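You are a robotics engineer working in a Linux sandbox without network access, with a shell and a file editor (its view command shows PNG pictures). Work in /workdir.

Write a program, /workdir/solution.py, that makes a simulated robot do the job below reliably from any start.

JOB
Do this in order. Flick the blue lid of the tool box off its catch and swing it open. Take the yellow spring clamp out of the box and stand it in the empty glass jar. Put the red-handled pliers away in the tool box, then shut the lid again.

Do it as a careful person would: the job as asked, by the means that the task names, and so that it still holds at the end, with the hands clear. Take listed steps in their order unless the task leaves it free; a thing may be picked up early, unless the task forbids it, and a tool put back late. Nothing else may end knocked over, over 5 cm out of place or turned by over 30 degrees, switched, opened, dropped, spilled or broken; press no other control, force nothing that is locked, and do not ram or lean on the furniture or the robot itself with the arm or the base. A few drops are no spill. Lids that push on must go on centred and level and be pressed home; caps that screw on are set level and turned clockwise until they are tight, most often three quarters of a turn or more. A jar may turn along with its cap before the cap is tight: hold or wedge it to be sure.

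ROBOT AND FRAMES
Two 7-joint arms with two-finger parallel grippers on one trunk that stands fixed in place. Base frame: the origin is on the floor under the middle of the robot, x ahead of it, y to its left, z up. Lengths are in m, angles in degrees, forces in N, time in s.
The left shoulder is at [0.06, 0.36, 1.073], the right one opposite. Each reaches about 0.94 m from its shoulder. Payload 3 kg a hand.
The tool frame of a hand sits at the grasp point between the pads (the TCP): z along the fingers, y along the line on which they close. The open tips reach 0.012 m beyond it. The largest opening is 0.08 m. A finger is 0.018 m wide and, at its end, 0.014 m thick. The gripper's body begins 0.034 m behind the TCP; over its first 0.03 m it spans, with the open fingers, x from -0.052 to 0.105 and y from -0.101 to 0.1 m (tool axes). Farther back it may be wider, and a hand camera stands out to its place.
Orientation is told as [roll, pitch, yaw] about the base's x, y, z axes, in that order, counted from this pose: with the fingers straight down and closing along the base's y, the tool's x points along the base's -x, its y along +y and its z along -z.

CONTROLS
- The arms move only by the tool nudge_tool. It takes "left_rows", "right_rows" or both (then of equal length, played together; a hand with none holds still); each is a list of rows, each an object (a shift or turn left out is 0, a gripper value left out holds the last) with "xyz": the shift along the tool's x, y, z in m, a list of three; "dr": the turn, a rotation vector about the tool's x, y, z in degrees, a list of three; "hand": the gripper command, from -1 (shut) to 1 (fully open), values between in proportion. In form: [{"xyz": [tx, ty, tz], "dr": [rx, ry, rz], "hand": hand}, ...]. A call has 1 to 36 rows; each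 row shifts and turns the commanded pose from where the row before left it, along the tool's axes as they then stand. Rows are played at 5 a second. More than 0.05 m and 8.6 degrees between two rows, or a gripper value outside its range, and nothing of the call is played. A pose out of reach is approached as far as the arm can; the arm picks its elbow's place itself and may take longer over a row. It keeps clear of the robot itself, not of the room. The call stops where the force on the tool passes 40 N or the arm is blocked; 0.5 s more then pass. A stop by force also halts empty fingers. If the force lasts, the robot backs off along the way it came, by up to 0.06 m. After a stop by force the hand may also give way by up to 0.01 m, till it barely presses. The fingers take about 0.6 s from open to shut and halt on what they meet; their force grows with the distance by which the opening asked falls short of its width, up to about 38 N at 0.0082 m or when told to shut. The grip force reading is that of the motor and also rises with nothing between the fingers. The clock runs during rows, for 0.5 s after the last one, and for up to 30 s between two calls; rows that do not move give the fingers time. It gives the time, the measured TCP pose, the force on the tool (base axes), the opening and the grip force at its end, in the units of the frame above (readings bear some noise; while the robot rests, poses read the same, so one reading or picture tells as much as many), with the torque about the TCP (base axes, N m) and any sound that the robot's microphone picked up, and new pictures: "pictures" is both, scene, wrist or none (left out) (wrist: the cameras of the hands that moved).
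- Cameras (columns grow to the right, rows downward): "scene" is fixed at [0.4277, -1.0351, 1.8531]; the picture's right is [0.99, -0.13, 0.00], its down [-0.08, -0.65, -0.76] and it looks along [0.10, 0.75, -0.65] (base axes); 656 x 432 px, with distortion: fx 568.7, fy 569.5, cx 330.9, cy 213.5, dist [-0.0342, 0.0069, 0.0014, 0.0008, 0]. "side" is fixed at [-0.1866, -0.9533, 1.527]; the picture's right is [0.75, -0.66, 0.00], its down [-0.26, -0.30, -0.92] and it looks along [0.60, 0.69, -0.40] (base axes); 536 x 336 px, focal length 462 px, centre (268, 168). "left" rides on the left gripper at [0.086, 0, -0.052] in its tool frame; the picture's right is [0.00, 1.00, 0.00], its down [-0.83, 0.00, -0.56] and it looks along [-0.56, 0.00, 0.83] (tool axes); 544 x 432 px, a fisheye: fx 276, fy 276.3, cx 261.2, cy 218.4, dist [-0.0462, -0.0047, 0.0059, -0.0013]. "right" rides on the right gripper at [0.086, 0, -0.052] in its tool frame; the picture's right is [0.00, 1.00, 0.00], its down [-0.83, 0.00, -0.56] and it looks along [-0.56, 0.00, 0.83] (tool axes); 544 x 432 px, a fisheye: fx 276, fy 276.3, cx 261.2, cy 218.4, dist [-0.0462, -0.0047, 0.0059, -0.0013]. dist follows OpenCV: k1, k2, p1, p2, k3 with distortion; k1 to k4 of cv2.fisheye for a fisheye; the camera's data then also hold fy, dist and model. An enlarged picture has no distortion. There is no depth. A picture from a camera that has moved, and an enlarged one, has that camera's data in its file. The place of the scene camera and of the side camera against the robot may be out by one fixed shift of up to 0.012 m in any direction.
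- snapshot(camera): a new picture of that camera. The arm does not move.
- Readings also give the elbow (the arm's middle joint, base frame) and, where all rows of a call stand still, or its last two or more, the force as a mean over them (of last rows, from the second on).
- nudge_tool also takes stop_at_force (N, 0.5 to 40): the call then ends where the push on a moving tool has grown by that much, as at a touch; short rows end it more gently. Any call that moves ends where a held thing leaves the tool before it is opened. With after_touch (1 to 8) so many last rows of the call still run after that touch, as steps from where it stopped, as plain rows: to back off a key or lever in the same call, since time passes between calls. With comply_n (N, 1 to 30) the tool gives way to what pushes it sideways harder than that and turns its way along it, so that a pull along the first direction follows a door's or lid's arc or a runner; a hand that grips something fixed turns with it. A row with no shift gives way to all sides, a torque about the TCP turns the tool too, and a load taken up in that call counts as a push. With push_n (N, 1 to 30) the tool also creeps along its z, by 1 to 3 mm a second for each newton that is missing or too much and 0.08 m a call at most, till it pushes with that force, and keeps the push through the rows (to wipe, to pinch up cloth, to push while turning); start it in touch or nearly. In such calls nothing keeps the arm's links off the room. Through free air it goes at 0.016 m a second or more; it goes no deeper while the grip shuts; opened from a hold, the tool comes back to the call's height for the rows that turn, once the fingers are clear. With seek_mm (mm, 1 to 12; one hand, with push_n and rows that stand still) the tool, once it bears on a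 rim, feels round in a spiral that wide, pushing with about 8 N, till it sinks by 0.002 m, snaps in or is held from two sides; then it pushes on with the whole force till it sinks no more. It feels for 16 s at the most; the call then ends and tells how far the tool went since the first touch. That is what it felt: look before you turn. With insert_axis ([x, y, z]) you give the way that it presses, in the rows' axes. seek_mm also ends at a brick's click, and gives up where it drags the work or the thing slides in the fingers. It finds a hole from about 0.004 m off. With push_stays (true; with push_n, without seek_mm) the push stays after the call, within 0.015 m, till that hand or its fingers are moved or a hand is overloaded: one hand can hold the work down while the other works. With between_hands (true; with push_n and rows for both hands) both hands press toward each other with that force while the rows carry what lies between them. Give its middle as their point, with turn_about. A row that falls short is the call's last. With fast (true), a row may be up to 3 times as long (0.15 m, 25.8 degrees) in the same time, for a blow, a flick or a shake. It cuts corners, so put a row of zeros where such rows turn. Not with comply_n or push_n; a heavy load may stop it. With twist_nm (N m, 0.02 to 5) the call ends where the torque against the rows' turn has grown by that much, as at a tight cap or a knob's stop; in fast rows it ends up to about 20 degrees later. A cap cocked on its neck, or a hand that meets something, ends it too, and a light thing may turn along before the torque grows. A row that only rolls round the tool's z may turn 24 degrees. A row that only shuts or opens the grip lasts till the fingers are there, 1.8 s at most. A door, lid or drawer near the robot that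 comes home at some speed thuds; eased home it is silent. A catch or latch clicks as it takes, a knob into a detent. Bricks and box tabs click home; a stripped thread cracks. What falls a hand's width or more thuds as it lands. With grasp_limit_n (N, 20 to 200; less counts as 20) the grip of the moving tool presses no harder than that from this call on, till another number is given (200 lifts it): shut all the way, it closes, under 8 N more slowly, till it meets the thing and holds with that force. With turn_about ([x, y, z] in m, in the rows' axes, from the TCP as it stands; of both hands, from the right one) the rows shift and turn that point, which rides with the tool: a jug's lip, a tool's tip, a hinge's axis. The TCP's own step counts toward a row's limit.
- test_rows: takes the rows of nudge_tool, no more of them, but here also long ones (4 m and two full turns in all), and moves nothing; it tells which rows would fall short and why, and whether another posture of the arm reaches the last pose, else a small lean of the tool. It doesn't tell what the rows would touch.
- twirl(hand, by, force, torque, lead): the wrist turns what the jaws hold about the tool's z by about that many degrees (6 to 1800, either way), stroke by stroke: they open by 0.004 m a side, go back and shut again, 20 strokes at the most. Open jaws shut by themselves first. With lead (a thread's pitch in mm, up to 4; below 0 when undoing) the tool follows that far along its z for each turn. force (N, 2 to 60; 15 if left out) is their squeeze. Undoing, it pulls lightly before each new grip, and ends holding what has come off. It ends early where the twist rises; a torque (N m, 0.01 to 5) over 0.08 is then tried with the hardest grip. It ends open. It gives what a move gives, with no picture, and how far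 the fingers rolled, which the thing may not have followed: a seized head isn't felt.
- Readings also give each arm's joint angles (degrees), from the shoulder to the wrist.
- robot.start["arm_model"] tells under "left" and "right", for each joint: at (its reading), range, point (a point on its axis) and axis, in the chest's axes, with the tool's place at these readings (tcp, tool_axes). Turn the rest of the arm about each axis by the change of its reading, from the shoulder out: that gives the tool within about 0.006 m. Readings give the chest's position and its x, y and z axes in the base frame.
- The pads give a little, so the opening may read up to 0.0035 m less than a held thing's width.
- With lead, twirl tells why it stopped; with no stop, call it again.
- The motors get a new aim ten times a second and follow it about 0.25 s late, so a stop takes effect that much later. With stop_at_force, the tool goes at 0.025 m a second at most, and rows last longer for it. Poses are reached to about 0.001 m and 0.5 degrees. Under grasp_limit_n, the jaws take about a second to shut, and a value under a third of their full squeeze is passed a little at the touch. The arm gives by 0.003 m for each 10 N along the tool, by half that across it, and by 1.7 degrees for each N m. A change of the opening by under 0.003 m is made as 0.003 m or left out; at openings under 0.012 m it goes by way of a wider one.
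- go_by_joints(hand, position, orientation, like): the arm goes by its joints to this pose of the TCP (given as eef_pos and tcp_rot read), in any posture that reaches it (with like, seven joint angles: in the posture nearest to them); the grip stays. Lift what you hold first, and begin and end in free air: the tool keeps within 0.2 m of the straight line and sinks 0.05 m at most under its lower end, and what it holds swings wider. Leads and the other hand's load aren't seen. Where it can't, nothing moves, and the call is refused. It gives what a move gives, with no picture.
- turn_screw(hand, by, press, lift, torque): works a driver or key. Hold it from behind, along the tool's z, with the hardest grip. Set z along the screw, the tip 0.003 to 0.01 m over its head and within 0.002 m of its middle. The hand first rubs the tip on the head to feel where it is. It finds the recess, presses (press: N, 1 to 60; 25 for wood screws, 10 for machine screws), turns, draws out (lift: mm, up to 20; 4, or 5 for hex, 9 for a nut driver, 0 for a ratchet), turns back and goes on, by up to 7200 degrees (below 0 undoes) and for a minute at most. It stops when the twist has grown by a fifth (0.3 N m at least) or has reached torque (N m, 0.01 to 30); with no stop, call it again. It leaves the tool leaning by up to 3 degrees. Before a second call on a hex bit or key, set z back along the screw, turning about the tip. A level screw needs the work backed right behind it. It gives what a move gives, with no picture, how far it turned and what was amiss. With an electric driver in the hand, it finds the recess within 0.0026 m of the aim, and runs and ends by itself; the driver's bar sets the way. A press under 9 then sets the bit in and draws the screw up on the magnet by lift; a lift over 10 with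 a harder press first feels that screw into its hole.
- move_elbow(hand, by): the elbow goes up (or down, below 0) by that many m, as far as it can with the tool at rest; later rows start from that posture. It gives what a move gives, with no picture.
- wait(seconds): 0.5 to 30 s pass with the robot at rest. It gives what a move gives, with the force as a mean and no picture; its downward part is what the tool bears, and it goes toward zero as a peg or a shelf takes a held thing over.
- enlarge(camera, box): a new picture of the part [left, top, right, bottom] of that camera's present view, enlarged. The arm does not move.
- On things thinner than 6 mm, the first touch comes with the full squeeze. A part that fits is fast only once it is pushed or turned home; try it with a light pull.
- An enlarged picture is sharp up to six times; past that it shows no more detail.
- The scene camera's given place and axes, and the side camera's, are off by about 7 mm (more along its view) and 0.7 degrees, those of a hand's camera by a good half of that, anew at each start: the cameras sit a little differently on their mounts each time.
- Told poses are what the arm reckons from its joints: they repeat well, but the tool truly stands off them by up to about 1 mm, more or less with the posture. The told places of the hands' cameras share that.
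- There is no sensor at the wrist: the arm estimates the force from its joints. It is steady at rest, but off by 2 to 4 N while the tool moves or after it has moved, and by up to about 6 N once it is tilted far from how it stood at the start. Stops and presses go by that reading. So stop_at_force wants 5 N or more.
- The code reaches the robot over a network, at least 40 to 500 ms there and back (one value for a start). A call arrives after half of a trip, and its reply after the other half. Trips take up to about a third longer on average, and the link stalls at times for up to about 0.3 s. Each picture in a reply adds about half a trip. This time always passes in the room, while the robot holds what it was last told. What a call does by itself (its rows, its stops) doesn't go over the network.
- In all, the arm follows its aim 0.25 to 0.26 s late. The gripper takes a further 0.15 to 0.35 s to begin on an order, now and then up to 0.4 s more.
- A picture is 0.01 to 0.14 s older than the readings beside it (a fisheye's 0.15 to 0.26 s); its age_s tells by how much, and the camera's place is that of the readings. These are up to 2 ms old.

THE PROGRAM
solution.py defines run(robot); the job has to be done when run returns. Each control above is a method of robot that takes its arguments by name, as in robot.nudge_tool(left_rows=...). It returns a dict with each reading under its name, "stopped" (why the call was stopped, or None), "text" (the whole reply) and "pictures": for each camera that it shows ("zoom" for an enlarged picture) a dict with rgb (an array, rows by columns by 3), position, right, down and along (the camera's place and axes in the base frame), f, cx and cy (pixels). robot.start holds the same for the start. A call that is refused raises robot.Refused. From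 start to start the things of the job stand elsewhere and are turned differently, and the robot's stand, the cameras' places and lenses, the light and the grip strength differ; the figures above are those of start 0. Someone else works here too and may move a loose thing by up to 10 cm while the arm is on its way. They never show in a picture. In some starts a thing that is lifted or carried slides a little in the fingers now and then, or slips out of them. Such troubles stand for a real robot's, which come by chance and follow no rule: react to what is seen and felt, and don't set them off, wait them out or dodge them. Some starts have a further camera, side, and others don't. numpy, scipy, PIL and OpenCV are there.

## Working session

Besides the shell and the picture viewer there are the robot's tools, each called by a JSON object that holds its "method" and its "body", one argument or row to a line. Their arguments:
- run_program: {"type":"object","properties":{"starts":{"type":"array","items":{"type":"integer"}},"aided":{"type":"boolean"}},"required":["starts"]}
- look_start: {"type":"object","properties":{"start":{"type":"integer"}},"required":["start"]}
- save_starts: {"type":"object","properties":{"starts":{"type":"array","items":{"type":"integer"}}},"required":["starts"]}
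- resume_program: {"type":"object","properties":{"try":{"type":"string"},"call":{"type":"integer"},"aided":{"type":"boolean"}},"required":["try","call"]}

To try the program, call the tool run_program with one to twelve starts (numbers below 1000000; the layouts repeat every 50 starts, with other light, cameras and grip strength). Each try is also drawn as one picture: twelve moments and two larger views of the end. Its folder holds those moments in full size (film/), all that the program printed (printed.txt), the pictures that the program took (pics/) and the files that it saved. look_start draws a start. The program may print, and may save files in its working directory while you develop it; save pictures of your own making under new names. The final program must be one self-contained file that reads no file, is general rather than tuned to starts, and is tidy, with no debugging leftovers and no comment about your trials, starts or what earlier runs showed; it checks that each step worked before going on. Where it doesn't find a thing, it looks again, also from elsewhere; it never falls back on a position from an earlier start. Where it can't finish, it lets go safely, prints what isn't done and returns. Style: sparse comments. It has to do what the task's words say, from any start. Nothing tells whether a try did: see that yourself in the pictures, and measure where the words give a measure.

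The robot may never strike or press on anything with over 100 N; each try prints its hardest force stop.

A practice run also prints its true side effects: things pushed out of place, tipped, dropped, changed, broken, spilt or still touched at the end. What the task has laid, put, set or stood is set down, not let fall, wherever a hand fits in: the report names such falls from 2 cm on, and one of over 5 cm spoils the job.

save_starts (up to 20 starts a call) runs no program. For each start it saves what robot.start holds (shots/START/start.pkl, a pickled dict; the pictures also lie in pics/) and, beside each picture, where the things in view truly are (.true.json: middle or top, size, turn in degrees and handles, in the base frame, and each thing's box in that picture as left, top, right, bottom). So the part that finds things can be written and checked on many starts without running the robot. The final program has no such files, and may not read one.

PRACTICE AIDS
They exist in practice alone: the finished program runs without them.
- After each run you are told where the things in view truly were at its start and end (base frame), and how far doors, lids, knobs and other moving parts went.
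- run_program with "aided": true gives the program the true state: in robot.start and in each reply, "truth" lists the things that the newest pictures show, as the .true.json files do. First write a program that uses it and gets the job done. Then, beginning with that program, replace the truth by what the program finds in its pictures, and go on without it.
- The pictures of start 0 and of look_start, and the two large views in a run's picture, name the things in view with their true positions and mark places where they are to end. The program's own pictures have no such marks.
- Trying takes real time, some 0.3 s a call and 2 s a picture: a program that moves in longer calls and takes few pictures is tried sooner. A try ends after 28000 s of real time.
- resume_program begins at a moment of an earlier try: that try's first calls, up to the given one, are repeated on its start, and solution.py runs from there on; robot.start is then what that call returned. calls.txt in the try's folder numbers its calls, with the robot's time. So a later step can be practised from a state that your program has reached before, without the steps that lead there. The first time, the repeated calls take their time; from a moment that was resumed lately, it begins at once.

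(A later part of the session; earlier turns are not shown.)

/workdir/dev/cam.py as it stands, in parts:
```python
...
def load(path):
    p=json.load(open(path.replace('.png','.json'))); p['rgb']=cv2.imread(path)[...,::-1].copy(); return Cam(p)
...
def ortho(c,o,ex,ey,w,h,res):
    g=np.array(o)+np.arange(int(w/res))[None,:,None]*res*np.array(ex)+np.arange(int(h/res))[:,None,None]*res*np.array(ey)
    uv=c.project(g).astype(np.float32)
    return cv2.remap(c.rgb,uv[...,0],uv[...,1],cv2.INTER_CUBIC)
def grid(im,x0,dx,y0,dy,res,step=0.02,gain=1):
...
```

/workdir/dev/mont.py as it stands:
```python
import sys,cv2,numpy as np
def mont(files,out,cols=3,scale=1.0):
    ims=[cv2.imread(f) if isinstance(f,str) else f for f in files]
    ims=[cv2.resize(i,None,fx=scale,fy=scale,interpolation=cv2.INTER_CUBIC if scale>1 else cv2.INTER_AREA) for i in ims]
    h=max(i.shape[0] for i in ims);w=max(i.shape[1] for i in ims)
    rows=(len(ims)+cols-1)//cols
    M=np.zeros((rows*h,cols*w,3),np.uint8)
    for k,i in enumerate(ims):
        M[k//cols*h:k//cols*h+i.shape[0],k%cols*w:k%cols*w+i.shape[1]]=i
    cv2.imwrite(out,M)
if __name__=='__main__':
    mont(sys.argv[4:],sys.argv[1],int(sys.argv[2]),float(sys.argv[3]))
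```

View /workdir/pics/m.png

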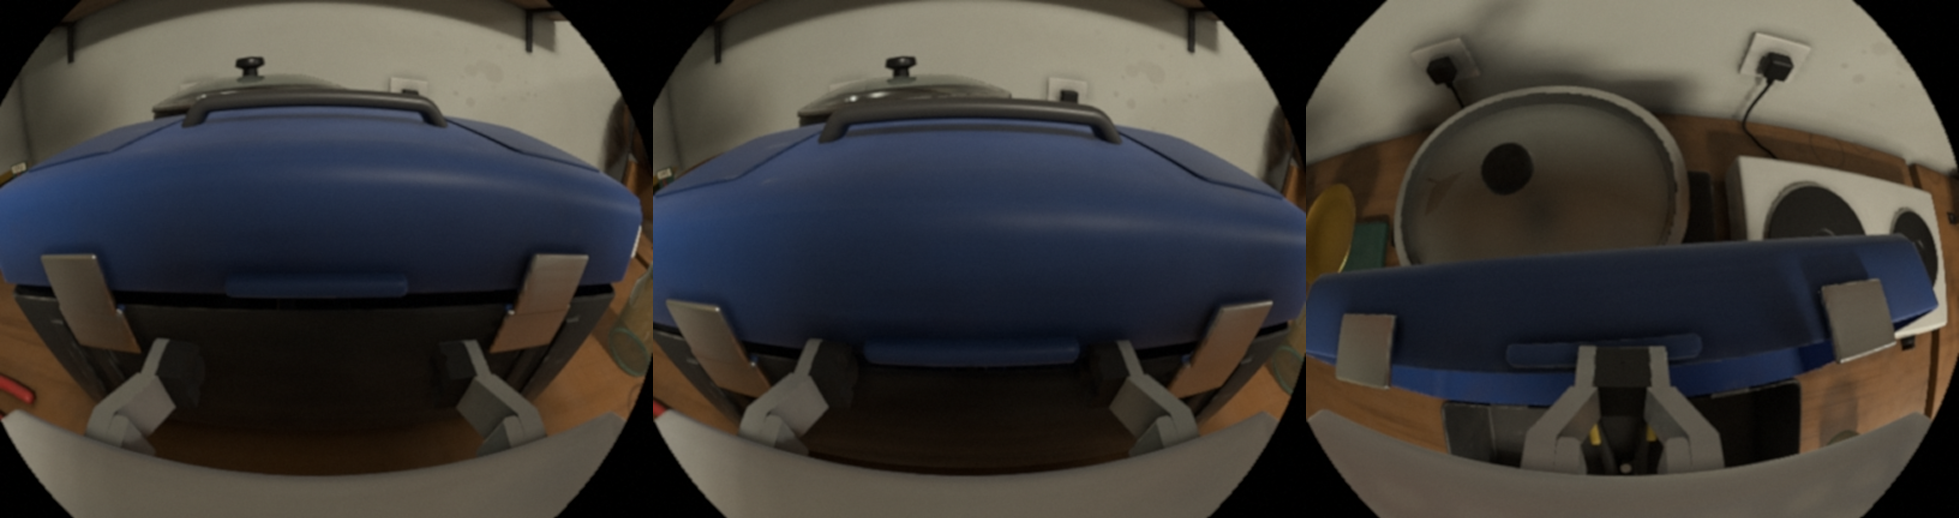

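```bash
cd /workdir; ls runs/013_start0/pics/*right.png; cat > /tmp/a.py <<'E'
import sys,glob; sys.path.insert(0,'dev')
from cam import *
from mont import mont
ims=[]
fs=sorted(glob.glob('runs/013_start0/pics/*right.png'))[-2:]
for n in fs:
    c=load(n); print(c.pos)
    ims.append(grid(ortho(c,[0.80,0.12,0.845],[0,-1,0],[-1,0,0],0.24,0.24,0.0004),0.12,-1,0.80,-1,0.0004,gain=3))
c=load('runs/004_start0/pics/018_left.png')
ims.append(grid(ortho(c,[0.68,0.46,0.83],[0,-1,0],[-1,0,0],0.24,0.24,0.0004),0.46,-1,0.68,-1,0.0004,gain=2))
c=load('runs/004_start0/pics/016_right.png')
ims.append(grid(ortho(c,[0.73,-0.25,0.932],[0,-1,0],[-1,0,0],0.24,0.24,0.0004),-0.25,-1,0.73,-1,0.0004,gain=2))
c=load('runs/004_start0/pics/003_right.png')
c=load(fs[0])
ims.append(grid(ortho(c,[0.73,-0.373,1.0],[-1,0,0],[0,0,-1],0.24,0.24,0.0004),0.73,-1,1.0,-1,0.0004,gain=2))
c=load(sorted(glob.glob('runs/008_start0/pics/*right.png'))[-1]);print(c.pos)
ims.append(grid(ortho(c,[0.73,-0.25,0.932],[0,-1,0],[-1,0,0],0.24,0.24,0.0004),-0.25,-1,0.73,-1,0.0004,gain=2))
mont(ims,'pics/m.png',3)
E
python3 /tmp/a.py
```

```text
runs/013_start0/pics/034_right.png
runs/013_start0/pics/037_right.png
runs/013_start0/pics/039_right.png
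[ 0.7056 -0.0205  1.1524]
[ 0.7693 -0.0203  1.1733]
[ 0.6193 -0.3557  1.082 ]
```

View /workdir/pics/m.png

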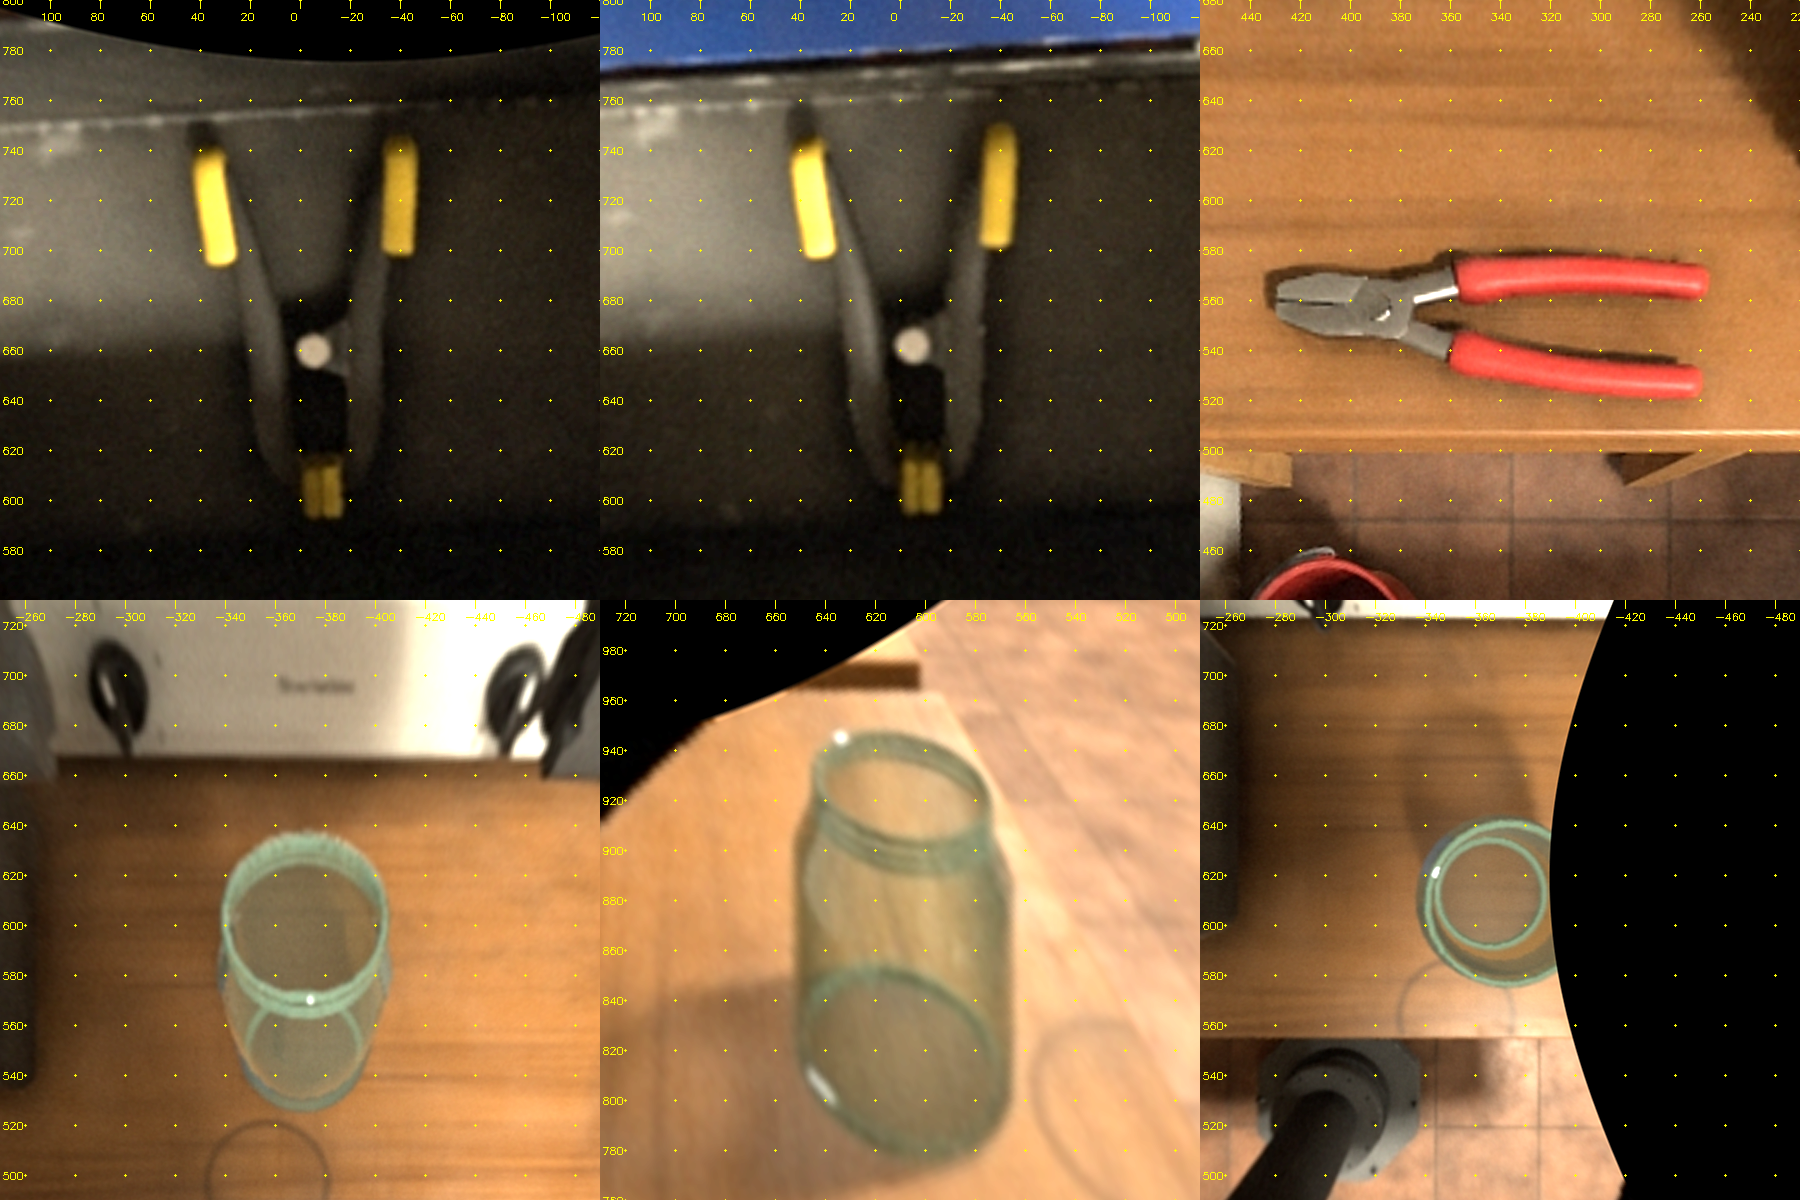

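```bash
cd /workdir; ls; ls dev runs; cat dev/base0.py; cat dev/kin.py; cat dev/cam.py
```

```text
dev
pics
runs
shots
solution.py
start0
dev:
base0.py
cam.py
e1.py
e10.py
e2.py
e3.py
e4.py
e5.py
e6.py
e7.py
e8.py
e9.py
kin.py
mont.py
summ.py

runs:
004_start0
005_start0
006_start0
007_start0
008_start0
009_start0
010_start0
011_start0
011_start2
011_start7
012_start0
013_start0
014_start0
import pickle
import numpy as np, cv2
from scipy.spatial.transform import Rotation as Rot
R0=np.diag([-1.,1,-1])
def rpy(r,p,y): return Rot.from_euler('xyz',[r,p,y],degrees=True).as_matrix()@R0
def to_rpy(R): return Rot.from_matrix(R@R0).as_euler('xyz',degrees=True)
class Rig:
    def __init__(s,robot):
        s.r=robot; s.last=robot.start; s.n=0; s.st=dict(robot.start); s.cmd={}
    def take(s,r):
        s.last=r; s.st.update(r); return r
    def pose(s,h): return np.array(s.st[h+'_eef_pos']),rpy(*s.st[h+'_tcp_rot'])
    def rows(s,h,way,step=0.03,ang=7,hand=None):
        p,R=s.cmd.get(h) or s.pose(h); rows=[]
        for q,Q in way:
            q=np.array(q,float); Q=R if Q is None else Q
            rv=Rot.from_matrix(R.T@Q).as_rotvec(degrees=True)
            n=max(1,int(np.ceil(max(np.linalg.norm(q-p)/step,np.linalg.norm(rv)/ang))))
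            d=(q-p)/n; dR=Rot.from_rotvec(rv/n,degrees=True).as_matrix()
            for i in range(n):
                row={'xyz':(R.T@d).tolist(),'dr':(rv/n).tolist()}
                if hand is not None: row['hand']=hand
                rows.append(row); R=R@dR
            p=q
        s.end=(p,R)
        return rows
    def go(s,h,*way,step=0.03,ang=7,hand=None,quiet=False,**kw):
        rows=s.rows(h,way,step,ang,hand)
        for i in range(0,len(rows),36):
            r=s.take(s.r.nudge_tool(**{h+'_rows':rows[i:i+36]},**kw))
            if r['stopped']: break
        s.cmd[h]=None if r['stopped'] else s.end
        if not quiet: s.say(h)
        return r
    def say(s,h):
        r=s.last
        print(h,r['clock'],r[h+'_eef_pos'],r[h+'_tcp_rot'],'F',r[h+'_ft_force'],'op',r[h+'_opening'],r[h+'_finger_force'],'q',r[h+'_joint angles'],r['stopped'],r.get('sound',''))
    def grip(s,h,v,**kw):
        r=s.take(s.r.nudge_tool(**{h+'_rows':[{'hand':v}]*2},**kw)); s.say(h); return r
    def snap(s,c,name):
        r=s.r.snapshot(camera=c); p=r['pictures'][c]
        pickle.dump((p,r.get('truth')),open(f'{name}.pkl','wb')); return p
    def zoom(s,c,box,name):
        r=s.r.enlarge(camera=c,box=box); p=r['pictures']['zoom']
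        pickle.dump((p,r.get('truth')),open(f'{name}.pkl','wb')); return p
def Rz(d): return Rot.from_euler('z',d,degrees=True).as_matrix()
def Ry(d): return Rot.from_euler('y',d,degrees=True).as_matrix()
def Rx(d): return Rot.from_euler('x',d,degrees=True).as_matrix()
def extra(r): return [l for l in r['text'].split('\n') if not l.startswith(('left','right','chest','clock'))]
def tr(r,names=('tool box lid','tool box')):
    return [{k:v for k,v in t.items() if k not in ('moves','shut_open','box')} for t in r.get('truth') or [] if t['name'] in names]
def joints(g,h,p,R,like):
    r=g.take(g.r.go_by_joints(hand=h,position=[float(v) for v in p],orientation=to_rpy(R).tolist(),like=[float(v) for v in like])); g.say(h); g.cmd[h]=None; print(extra(r)); return r
import numpy as np
from scipy.spatial.transform import Rotation as Rot
def rotm(a,t):
    K=np.array([[0,-a[2],a[1]],[a[2],0,-a[0]],[-a[1],a[0],0]]); return np.eye(3)+np.sin(t)*K+(1-np.cos(t))*K@K
class Arm:
    def __init__(s,start,h):
        m=start['arm_model'][h]; C=np.array(start['chest axes']).T; o=np.array(start['chest position'])
        s.at=np.array(m['at']); s.lim=np.array(m['range']); s.pt=np.array(m['point'])@C.T+o
        s.ax=np.array(m['axis'])@C.T; s.ax/=np.linalg.norm(s.ax,axis=1,keepdims=True)
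        s.tcp=C@m['tcp']+o; s.R=C@np.array(m['tool_axes']).T
    def fk(s,q):
        R=np.eye(3);t=np.zeros(3);P=[];A=[]
        for i in range(7):
            P.append(R@s.pt[i]+t);A.append(R@s.ax[i])
            M=rotm(s.ax[i],np.radians(q[i]-s.at[i])); t=t+R@(s.pt[i]-M@s.pt[i]); R=R@M
        return R@s.tcp+t,R@s.R,np.array(P),np.array(A)
    def jac(s,q):
        p,R,P,A=s.fk(q); return np.vstack([np.cross(A,p-P).T,A.T])
    def ik(s,p,R,q,it=60):
        q=np.array(q,float)
        for _ in range(it):
            a,B,P,A=s.fk(q); e=np.r_[p-a,0.3*Rot.from_matrix(R@B.T).as_rotvec()]
            if np.linalg.norm(e)<2e-4: return q
            J=np.vstack([np.cross(A,a-P).T,0.3*A.T]); d=J.T@np.linalg.solve(J@J.T+1e-4*np.eye(6),e)
            d*=min(1,0.3/np.abs(d).max()); q=np.clip(q+np.degrees(d),s.lim[:,0],s.lim[:,1])
        return None
import numpy as np, cv2, pickle, json
class Cam:
    def __init__(s,p):
        s.rgb=p['rgb']; s.pos=np.array(p['position'],float)
        A=np.array([p['right'],p['down'],p['along']],float)
        u,_,v=np.linalg.svd(A); s.A=u@v
        s.f=np.array([p['f'],p.get('fy',p['f'])],float); s.c=np.array([p['cx'],p['cy']],float)
        s.model=p.get('model'); s.k=np.array(p.get('dist',[0]*5),float)
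    def project(s,P):
        X=(np.asarray(P,float)-s.pos)@s.A.T; k=s.k
        if s.model=='fisheye':
            r=np.hypot(X[...,0],X[...,1])+1e-12; t=np.arctan2(r,X[...,2]); t2=t*t
            d=t*(1+t2*(k[0]+t2*(k[1]+t2*(k[2]+t2*k[3]))))
            return X[...,:2]*(d/r)[...,None]*s.f+s.c
        x=X[...,:2]/np.maximum(X[...,2:],1e-3)
        if s.model:
            a,b=x[...,0],x[...,1]; r2=np.minimum(a*a+b*b,2); m=1+r2*(k[0]+r2*(k[1]+r2*k[4]))
            x=np.stack([a*m+2*k[2]*a*b+k[3]*(r2+2*a*a),b*m+k[2]*(r2+2*b*b)+2*k[3]*a*b],-1)
        return x*s.f+s.c
    def rays(s,uv):
        x=(np.asarray(uv,float)-s.c)/s.f; k=s.k
        if s.model=='fisheye':
            d=np.hypot(x[...,0],x[...,1])+1e-12; t=d.copy()
            for _ in range(8):
                t2=t*t; t=d/(1+t2*(k[0]+t2*(k[1]+t2*(k[2]+t2*k[3]))))
            v=np.concatenate([x*(np.sin(t)/d)[...,None],np.cos(t)[...,None]],-1)
        else:
            y=x.copy()
            if s.model:
                for _ in range(8):
                    a,b=y[...,0],y[...,1]; r2=a*a+b*b; m=1+r2*(k[0]+r2*(k[1]+r2*k[4]))
                    y=np.stack([(x[...,0]-2*k[2]*a*b-k[3]*(r2+2*a*a))/m,(x[...,1]-k[2]*(r2+2*b*b)-2*k[3]*a*b)/m],-1)
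            v=np.concatenate([y,np.ones_like(y[...,:1])],-1); v/=np.linalg.norm(v,axis=-1,keepdims=True)
        return v@s.A
    def on_plane(s,uv,val,ax=2):
        d=s.rays(uv); return s.pos+d*((val-s.pos[ax])/d[...,ax])[...,None]
def load(path):
    p=json.load(open(path.replace('.png','.json'))); p['rgb']=cv2.imread(path)[...,::-1].copy(); return Cam(p)
def tri(*obs):
    A=np.zeros((3,3));b=np.zeros(3)
    for c,uv in obs:
        d=c.rays(uv);M=np.eye(3)-np.outer(d,d);A+=M;b+=M@c.pos
    P=np.linalg.solve(A,b);return P,[np.round(c.project(P)-uv,1) for c,uv in obs]
def ortho(c,o,ex,ey,w,h,res):
    g=np.array(o)+np.arange(int(w/res))[None,:,None]*res*np.array(ex)+np.arange(int(h/res))[:,None,None]*res*np.array(ey)
    uv=c.project(g).astype(np.float32)
    return cv2.remap(c.rgb,uv[...,0],uv[...,1],cv2.INTER_CUBIC)
def grid(im,x0,dx,y0,dy,res,step=0.02,gain=1):
    im=np.clip(im[...,::-1].astype(float)*gain,0,255).astype(np.uint8).copy()
    for v in np.arange(np.ceil(min(x0,x0+dx*im.shape[1]*res)/step)*step,max(x0,x0+dx*im.shape[1]*res),step):
        u=int(round((v-x0)*dx/res)); cv2.line(im,(u,0),(u,8),(0,255,255),1); cv2.putText(im,'%d'%round(v*1000),(u-10,20),0,0.35,(0,255,255))
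        for w in np.arange(np.ceil(min(y0,y0+dy*im.shape[0]*res)/step)*step,max(y0,y0+dy*im.shape[0]*res),step):
            cv2.circle(im,(u,int(round((w-y0)*dy/res))),1,(0,255,255),-1)
    for v in np.arange(np.ceil(min(y0,y0+dy*im.shape[0]*res)/step)*step,max(y0,y0+dy*im.shape[0]*res),step):
        u=int(round((v-y0)*dy/res)); cv2.putText(im,'%d'%round(v*1000),(2,u+4),0,0.35,(0,255,255))
    return im
```

View /workdir/start0/pics/000_scene.png

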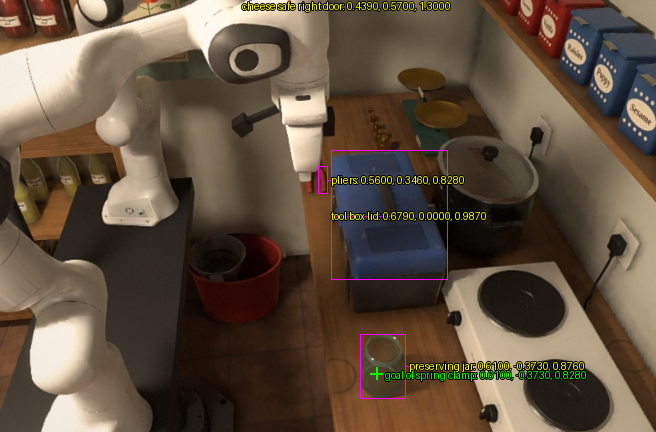

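```bash
cd /workdir; python3 dev/mont.py /tmp/m.png 2 1.0 start0/pics/000_right.png start0/pics/000_left.png start0/pics/000_side.png; cat dev/e7.py; echo ------; cat dev/e9.py; echo -----; cat dev/e10.py; ls runs/014_start0 runs/014_start0/pics runs/013_start0/pics; cat dev/summ.py
```

```text
def run(robot):
    g=Rig(robot)
    lid=[t for t in robot.start['truth'] if t['name']=='tool box lid'][0]
    o=np.array(lid['handles'][0])-[0.573,0,0.95]
    R=Rz(20)@rpy(0,-90,0)@Rz(-90)
    joints(g,'right',o+[0.5,-0.1,1.1],R,[45,20,0,130,-128,70,70])
    g.go('right',(o+[0.5,0.02,0.95],R),hand=-0.3)
    g.go('right',(o+[0.55,0.02,0.95],R))
    g.go('right',(o+[0.5615,0.02,0.95],R),step=0.004)
    g.grip('right',-1)
    L=Rz(-30)@Ry(15)@rpy(0,-90,0)@Rz(90)
    joints(g,'left',o+[0.47,0.22,1.1],L,[35,-10,0,150,-150,50,-170])
    g.go('left',(o+[0.52,0.17,0.92],L),hand=-1)
    g.go('left',(o+[0.55,0.10,0.915],L),step=0.01)
    g.snap('scene','a')
    for x in (0.556,0.559,0.562,0.565,0.568):
        r=g.go('left',(o+[x,0.10,0.915],L),step=0.002); g.say('right')
    print(tr(robot.snapshot(camera='scene')))
    piv=o+np.array([0.786,0,0.944]); p,_=g.cmd['right']
    for a in [0.5,1,1.5,2,2.5,3,4,6]:
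        r=g.go('right',(piv+Ry(a)@(p-piv),Ry(a)@R),step=0.002); g.say('left')
        print(extra(r))
        if a in (2,4,6): print(tr(robot.snapshot(camera='scene')))
------
import warnings; warnings.simplefilter('ignore')
def run(robot):
    g=Rig(robot)
    def st():
        t=tr(robot.snapshot(camera='scene')); print('   ',[(x.get('centre'),x.get('now'),x.get('tilt')) for x in t]); return t
    R=rpy(0,-90,0)@Rz(180)
    piv=np.array([0.791,0,0.944])
    def pose(a,r=0.2,tilt=None):
        Q=Ry(a*0.4 if tilt is None else tilt)@R
        c=piv+Ry(a)@np.array([-r,0,0])
        return c-Q@np.array([0.009,0,0.012]),Q
    for a0,a1 in ((10,20),(20,40),(40,60),(60,75),(75,85),(85,92),(92,98),(98,103)):
        r=g.go('right',*[pose(a,0.212) for a in np.linspace(a0,a1,4)],step=0.02); print(extra(r)); 
        if a1 in(40,60,75,85,92,98,103):
            st()
            if a1<90:
                r=g.go('right',pose(a1-5,0.212),step=0.02); st()
    p,Q=g.pose('right')
    g.go('right',([0.6,0,1.2],Ry(45)@R))
    g.snap('right','a')
    g.go('right',([0.62,-0.02,1.1],Ry(90)@R))
    g.snap('right','b')
    g.go('right',([0.70,-0.02,1.1],Ry(75)@R),hand=1)
    g.snap('right','c')
    print(tr(robot.snapshot(camera='scene'),('spring clamp','tool box lid')))
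-----
import warnings; warnings.simplefilter('ignore')
def run(robot):
    g=Rig(robot)
    def st():
        t=tr(robot.snapshot(camera='scene')); print('   ',[(x.get('centre'),x.get('now'),x.get('tilt'),x.get('yaw')) for x in t if 'centre' in x]); return t
    R=rpy(0,-90,0)@Rz(180)
    piv=np.array([0.791,0,0.944])
    r=g.go('right',([0.569,0,0.925],R),step=0.004); print(extra(r)); st()
    g.go('right',([0.54,0,0.95],R),hand=1)
    g.snap('right','a')
    def pose(a,sh=0):
        Q=Ry(a*0.45)@R
        c=piv+[sh,0,0]+Ry(a)@np.array([-0.2195,0,0.006])
        return c,Q
    g.go('right',pose(1),step=0.005)
    g.snap('right','b')
    g.grip('right',-1)
    def arc(a0,a1,**k):
        r=g.go('right',*[pose(a) for a in np.linspace(a0,a1,int(abs(a1-a0)/3)+2)[1:]],step=0.02,**k); print(a1,extra(r)); 
    for a0,a1 in ((1,10),(10,45),(45,80),(80,88),(88,91),(91,94),(94,97),(97,100)):
        arc(a0,a1); st()
    g.snap('right','c')
    for a0,a1 in ((100,60),(60,10),(10,3),(3,2),(2,1),(1,0),(0,-1)):
        arc(a0,a1); st()
runs/013_start0/pics:
009_scene.json
009_scene.png
012_scene.json
012_scene.png
014_scene.json
014_scene.png
016_scene.json
016_scene.png
018_scene.json
018_scene.png
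020_scene.json
020_scene.png
022_scene.json
022_scene.png
024_scene.json
024_scene.png
026_scene.json
026_scene.png
028_scene.json
028_scene.png
030_scene.json
030_scene.png
032_scene.json
032_scene.png
034_right.json
034_right.png
037_right.json
037_right.png
039_right.json
039_right.png
040_scene.json
040_scene.png

runs/014_start0:
a.pkl
b.pkl
c.pkl
calls.txt
film
film.png
pics
printed.txt
solution.py

runs/014_start0/pics:
009_scene.json
009_scene.png
011_scene.json
011_scene.png
013_right.json
013_right.png
016_right.json
016_right.png
019_scene.json
019_scene.png
021_scene.json
021_scene.png
023_scene.json
023_scene.png
025_scene.json
025_scene.png
027_scene.json
027_scene.png
029_scene.json
029_scene.png
031_scene.json
031_scene.png
033_scene.json
033_scene.png
034_right.json
034_right.png
036_scene.json
036_scene.png
038_scene.json
038_scene.png
040_scene.json
040_scene.png
042_scene.json
042_scene.png
044_scene.json
044_scene.png
046_scene.json
046_scene.png
048_scene.json
048_scene.png
import json,glob,pickle,os
for s in range(50):
    T={}
    for f in glob.glob(f'shots/{s}/pics/*.true.json'):
        for t in json.load(open(f))['things']: T[t['name']]=t
    l=T['tool box lid'];j=T['preserving jar'];p=T['pliers']
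    c=l['centre']
    if s>=30: print(s,c[:2],l['axis'][:2],'jar %.3f %.3f'%(j['centre'][0]-c[0],j['centre'][1]-c[1]),'pl %.3f %.3f %d'%(p['centre'][0]-c[0],p['centre'][1]-c[1],p['yaw']),[n for n in T if n not in('tool box lid','preserving jar','pliers','cheese safe right door')])
```

View /tmp/m.png

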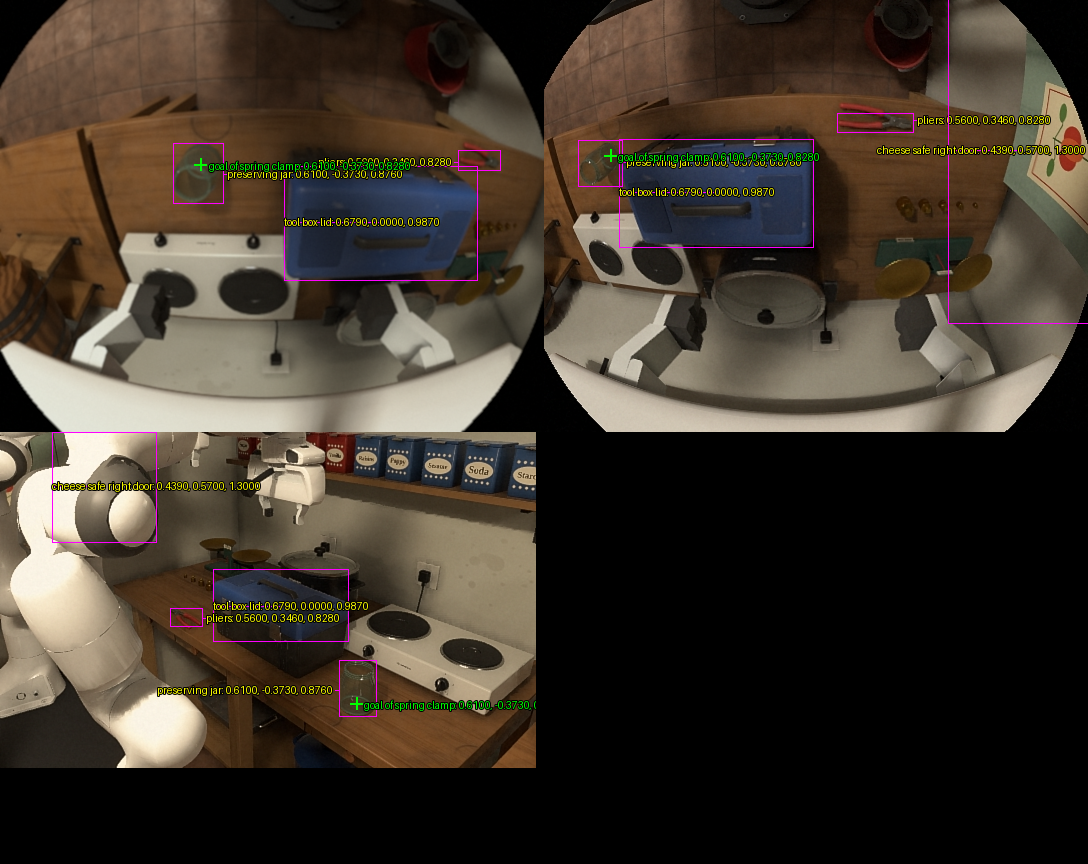

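View /workdir/runs/014_start0/film.png

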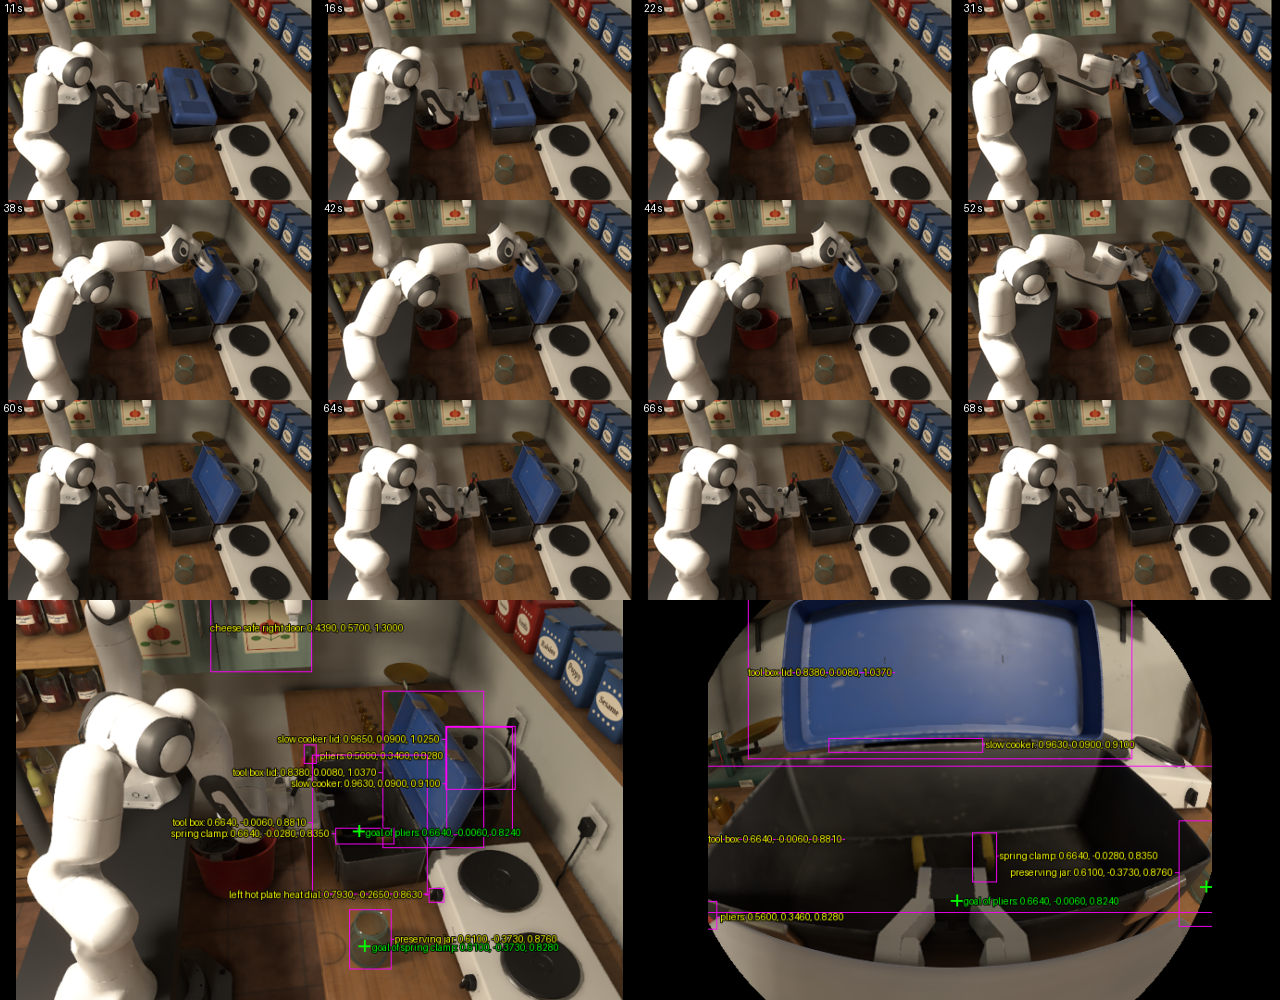

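```bash
cd /workdir; python3 dev/mont.py /tmp/m.png 2 1.2 runs/013_start0/pics/037_right.png runs/013_start0/pics/039_right.png runs/014_start0/pics/013_right.png runs/014_start0/pics/016_right.png; cat runs/014_start0/printed.txt | cut -c1-260
```

```text
right 15.5 [0.5687, -0.0003, 0.9258] [-104.8, 90.0, 75.2] F [0.5, 3.5, 5.1] op 0.0 27.2 q [45.6, 25.6, 2.1, 129.5, -130.0, 74.1, -19.3] None 
[]
    [([0.686, 0.0, 0.991], 2.4, None, None), ([0.685, 0.0, 0.881], None, 0, -90.0)]
right 18.3 [0.5396, -0.0005, 0.9506] [-104.3, 90.0, 75.5] F [-0.2, 4.1, 3.2] op 0.0797 0.2 q [47.0, 19.9, 3.5, 134.2, -126.9, 74.8, -21.0] None 
right 21.6 [0.5692, 0.0002, 0.9541] [-19.4, 89.5, 160.6] F [-4.9, 2.1, 3.9] op 0.0797 0.0 q [45.1, 21.4, 2.2, 130.4, -129.3, 71.4, -21.8] None 
right 24.2 [0.5703, 0.0007, 0.9544] [-14.2, 89.5, 165.6] F [-2.5, 5.2, 3.5] op 0.0699 37.1 q [45.1, 21.5, 2.2, 130.2, -129.1, 71.3, -22.0] None 
right 26.0 [0.5744, 0.0003, 0.9884] [-0.3, 85.0, 179.6] F [-2.8, 3.3, -0.8] op 0.0699 37.6 q [43.4, 15.6, 2.1, 130.1, -126.7, 62.6, -27.4] None 
10 []
    [([0.696, 0.0, 1.007], 11.4, None, None), ([0.686, 0.0, 0.881], None, 0, -90.0)]
right 30.2 [0.6393, 0.0004, 1.1044] [0.3, 69.6, -179.8] F [-1.5, 4.5, -1.6] op 0.0699 37.7 q [36.2, 8.9, -0.8, 115.9, -105.3, 34.4, -57.7] None 
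45 []
    [([0.751, 0.0, 1.052], 47.2, None, None), ([0.687, 0.0, 0.881], None, 0, -90.0)]
right 34.7 [0.7573, -0.001, 1.1625] [0.1, 54.3, -180.0] F [-0.5, 1.2, 2.3] op 0.0216 0.1 q [25.4, 22.4, 3.6, 90.6, -58.0, 28.4, -108.8] stopped in row 12 (right hand): the held thing left the tool; the commanded pose is now the measured one 
80 ['stopped in row 12 (right hand): the held thing left the tool; the commanded pose is now the measured one']
    [([0.844, 0.007, 1.037], 105.0, None, None), ([0.669, -0.002, 0.881], None, 0, -87.0)]
right 37.2 [0.789, -0.0001, 1.1634] [0.0, 50.0, 179.9] F [-1.0, 1.9, 2.3] op 0.0 29.7 q [22.3, 28.4, 7.3, 81.1, -48.4, 33.1, -119.9] None 
88 []
    [([0.844, 0.007, 1.037], 105.0, None, None), ([0.669, -0.002, 0.881], None, 0, -87.0)]
right 39.4 [0.801, -0.0004, 1.1632] [-0.2, 49.0, 179.7] F [-1.1, 1.3, 2.6] op 0.0 29.4 q [21.5, 30.9, 8.3, 77.3, -46.1, 34.6, -122.9] None 
91 []
    [([0.844, 0.007, 1.037], 105.0, None, None), ([0.669, -0.002, 0.881], None, 0, -87.0)]
right 41.6 [0.8115, -0.0005, 1.1622] [-0.4, 47.6, 179.6] F [-2.4, 1.4, 2.4] op 0.0 29.6 q [20.7, 33.3, 9.5, 73.3, -43.6, 36.7, -126.0] None 
94 []
    [([0.844, 0.007, 1.037], 105.0, None, None), ([0.669, -0.002, 0.881], None, 0, -87.0)]
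right 43.8 [0.8232, 0.0003, 1.1614] [0.0, 46.1, -180.0] F [-1.2, 1.5, 2.4] op 0.0 29.3 q [20.3, 36.5, 10.5, 68.2, -41.5, 39.4, -129.4] None 
97 []
    [([0.844, 0.007, 1.037], 105.0, None, None), ([0.669, -0.002, 0.881], None, 0, -87.0)]
right 46.0 [0.8324, 0.0017, 1.1594] [-0.2, 44.9, -179.8] F [-8.7, 2.6, 3.7] op 0.0 29.9 q [19.9, 39.3, 11.6, 63.7, -39.6, 41.6, -132.4] None 
100 []
    [([0.846, 0.009, 1.034], 105.0, None, None), ([0.667, -0.006, 0.885], None, 2, -85.0)]
right 51.5 [0.6871, -0.0005, 1.1368] [-0.4, 63.2, 179.9] F [0.3, 2.6, 3.8] op 0.0 29.6 q [32.6, 13.0, -1.7, 106.2, -87.3, 26.8, -77.5] None 
60 []
    [([0.838, 0.008, 1.037], 105.0, None, None), ([0.664, -0.006, 0.881], None, 0, -85.0)]
right 56.6 [0.575, 0.0003, 0.9885] [-2.6, 85.3, 177.6] F [-0.9, 3.2, 3.2] op 0.0 29.3 q [42.6, 15.8, 3.0, 130.1, -127.4, 63.1, -26.9] None 
10 []
    [([0.838, 0.008, 1.037], 105.0, None, None), ([0.664, -0.006, 0.881], None, 0, -85.0)]
right 59.1 [0.5716, 0.0, 0.9611] [7.2, 88.6, -172.6] F [-1.0, 2.6, 3.1] op 0.0 29.5 q [43.7, 20.2, 3.1, 130.4, -129.4, 69.6, -23.2] None 
3 []
    [([0.838, 0.008, 1.037], 105.0, None, None), ([0.664, -0.006, 0.881], None, 0, -85.0)]
right 61.2 [0.5721, -0.0001, 0.9579] [-14.2, 89.1, 166.0] F [-0.9, 2.2, 3.0] op 0.0 29.2 q [43.8, 20.9, 3.1, 130.3, -129.7, 70.6, -22.3] None 
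2 []
    [([0.838, 0.008, 1.037], 105.0, None, None), ([0.664, -0.006, 0.881], None, 0, -85.0)]
right 63.2 [0.5718, -0.0003, 0.954] [-22.8, 89.6, 157.4] F [-0.2, 2.3, 5.1] op 0.0 29.7 q [44.0, 21.6, 3.1, 130.2, -129.9, 71.5, -21.9] None 
1 []
    [([0.838, 0.008, 1.037], 105.0, None, None), ([0.664, -0.006, 0.881], None, 0, -85.0)]
right 65.2 [0.5714, -0.0003, 0.9525] [-125.0, 89.6, 55.1] F [0.9, 1.8, 8.9] op 0.0 29.4 q [44.1, 22.1, 3.1, 130.2, -130.1, 72.5, -21.3] None 
0 []
    [([0.838, 0.008, 1.037], 105.0, None, None), ([0.664, -0.006, 0.881], None, 0, -85.0)]
right 67.2 [0.5713, -0.0002, 0.9526] [-140.1, 89.5, 39.9] F [-2.8, -0.2, 17.9] op 0.0 29.9 q [44.1, 22.2, 3.1, 130.2, -130.1, 72.7, -21.2] None 
-1 []
    [([0.838, 0.008, 1.037], 105.0, None, None), ([0.664, -0.006, 0.881], None, 0, -85.0)]
```

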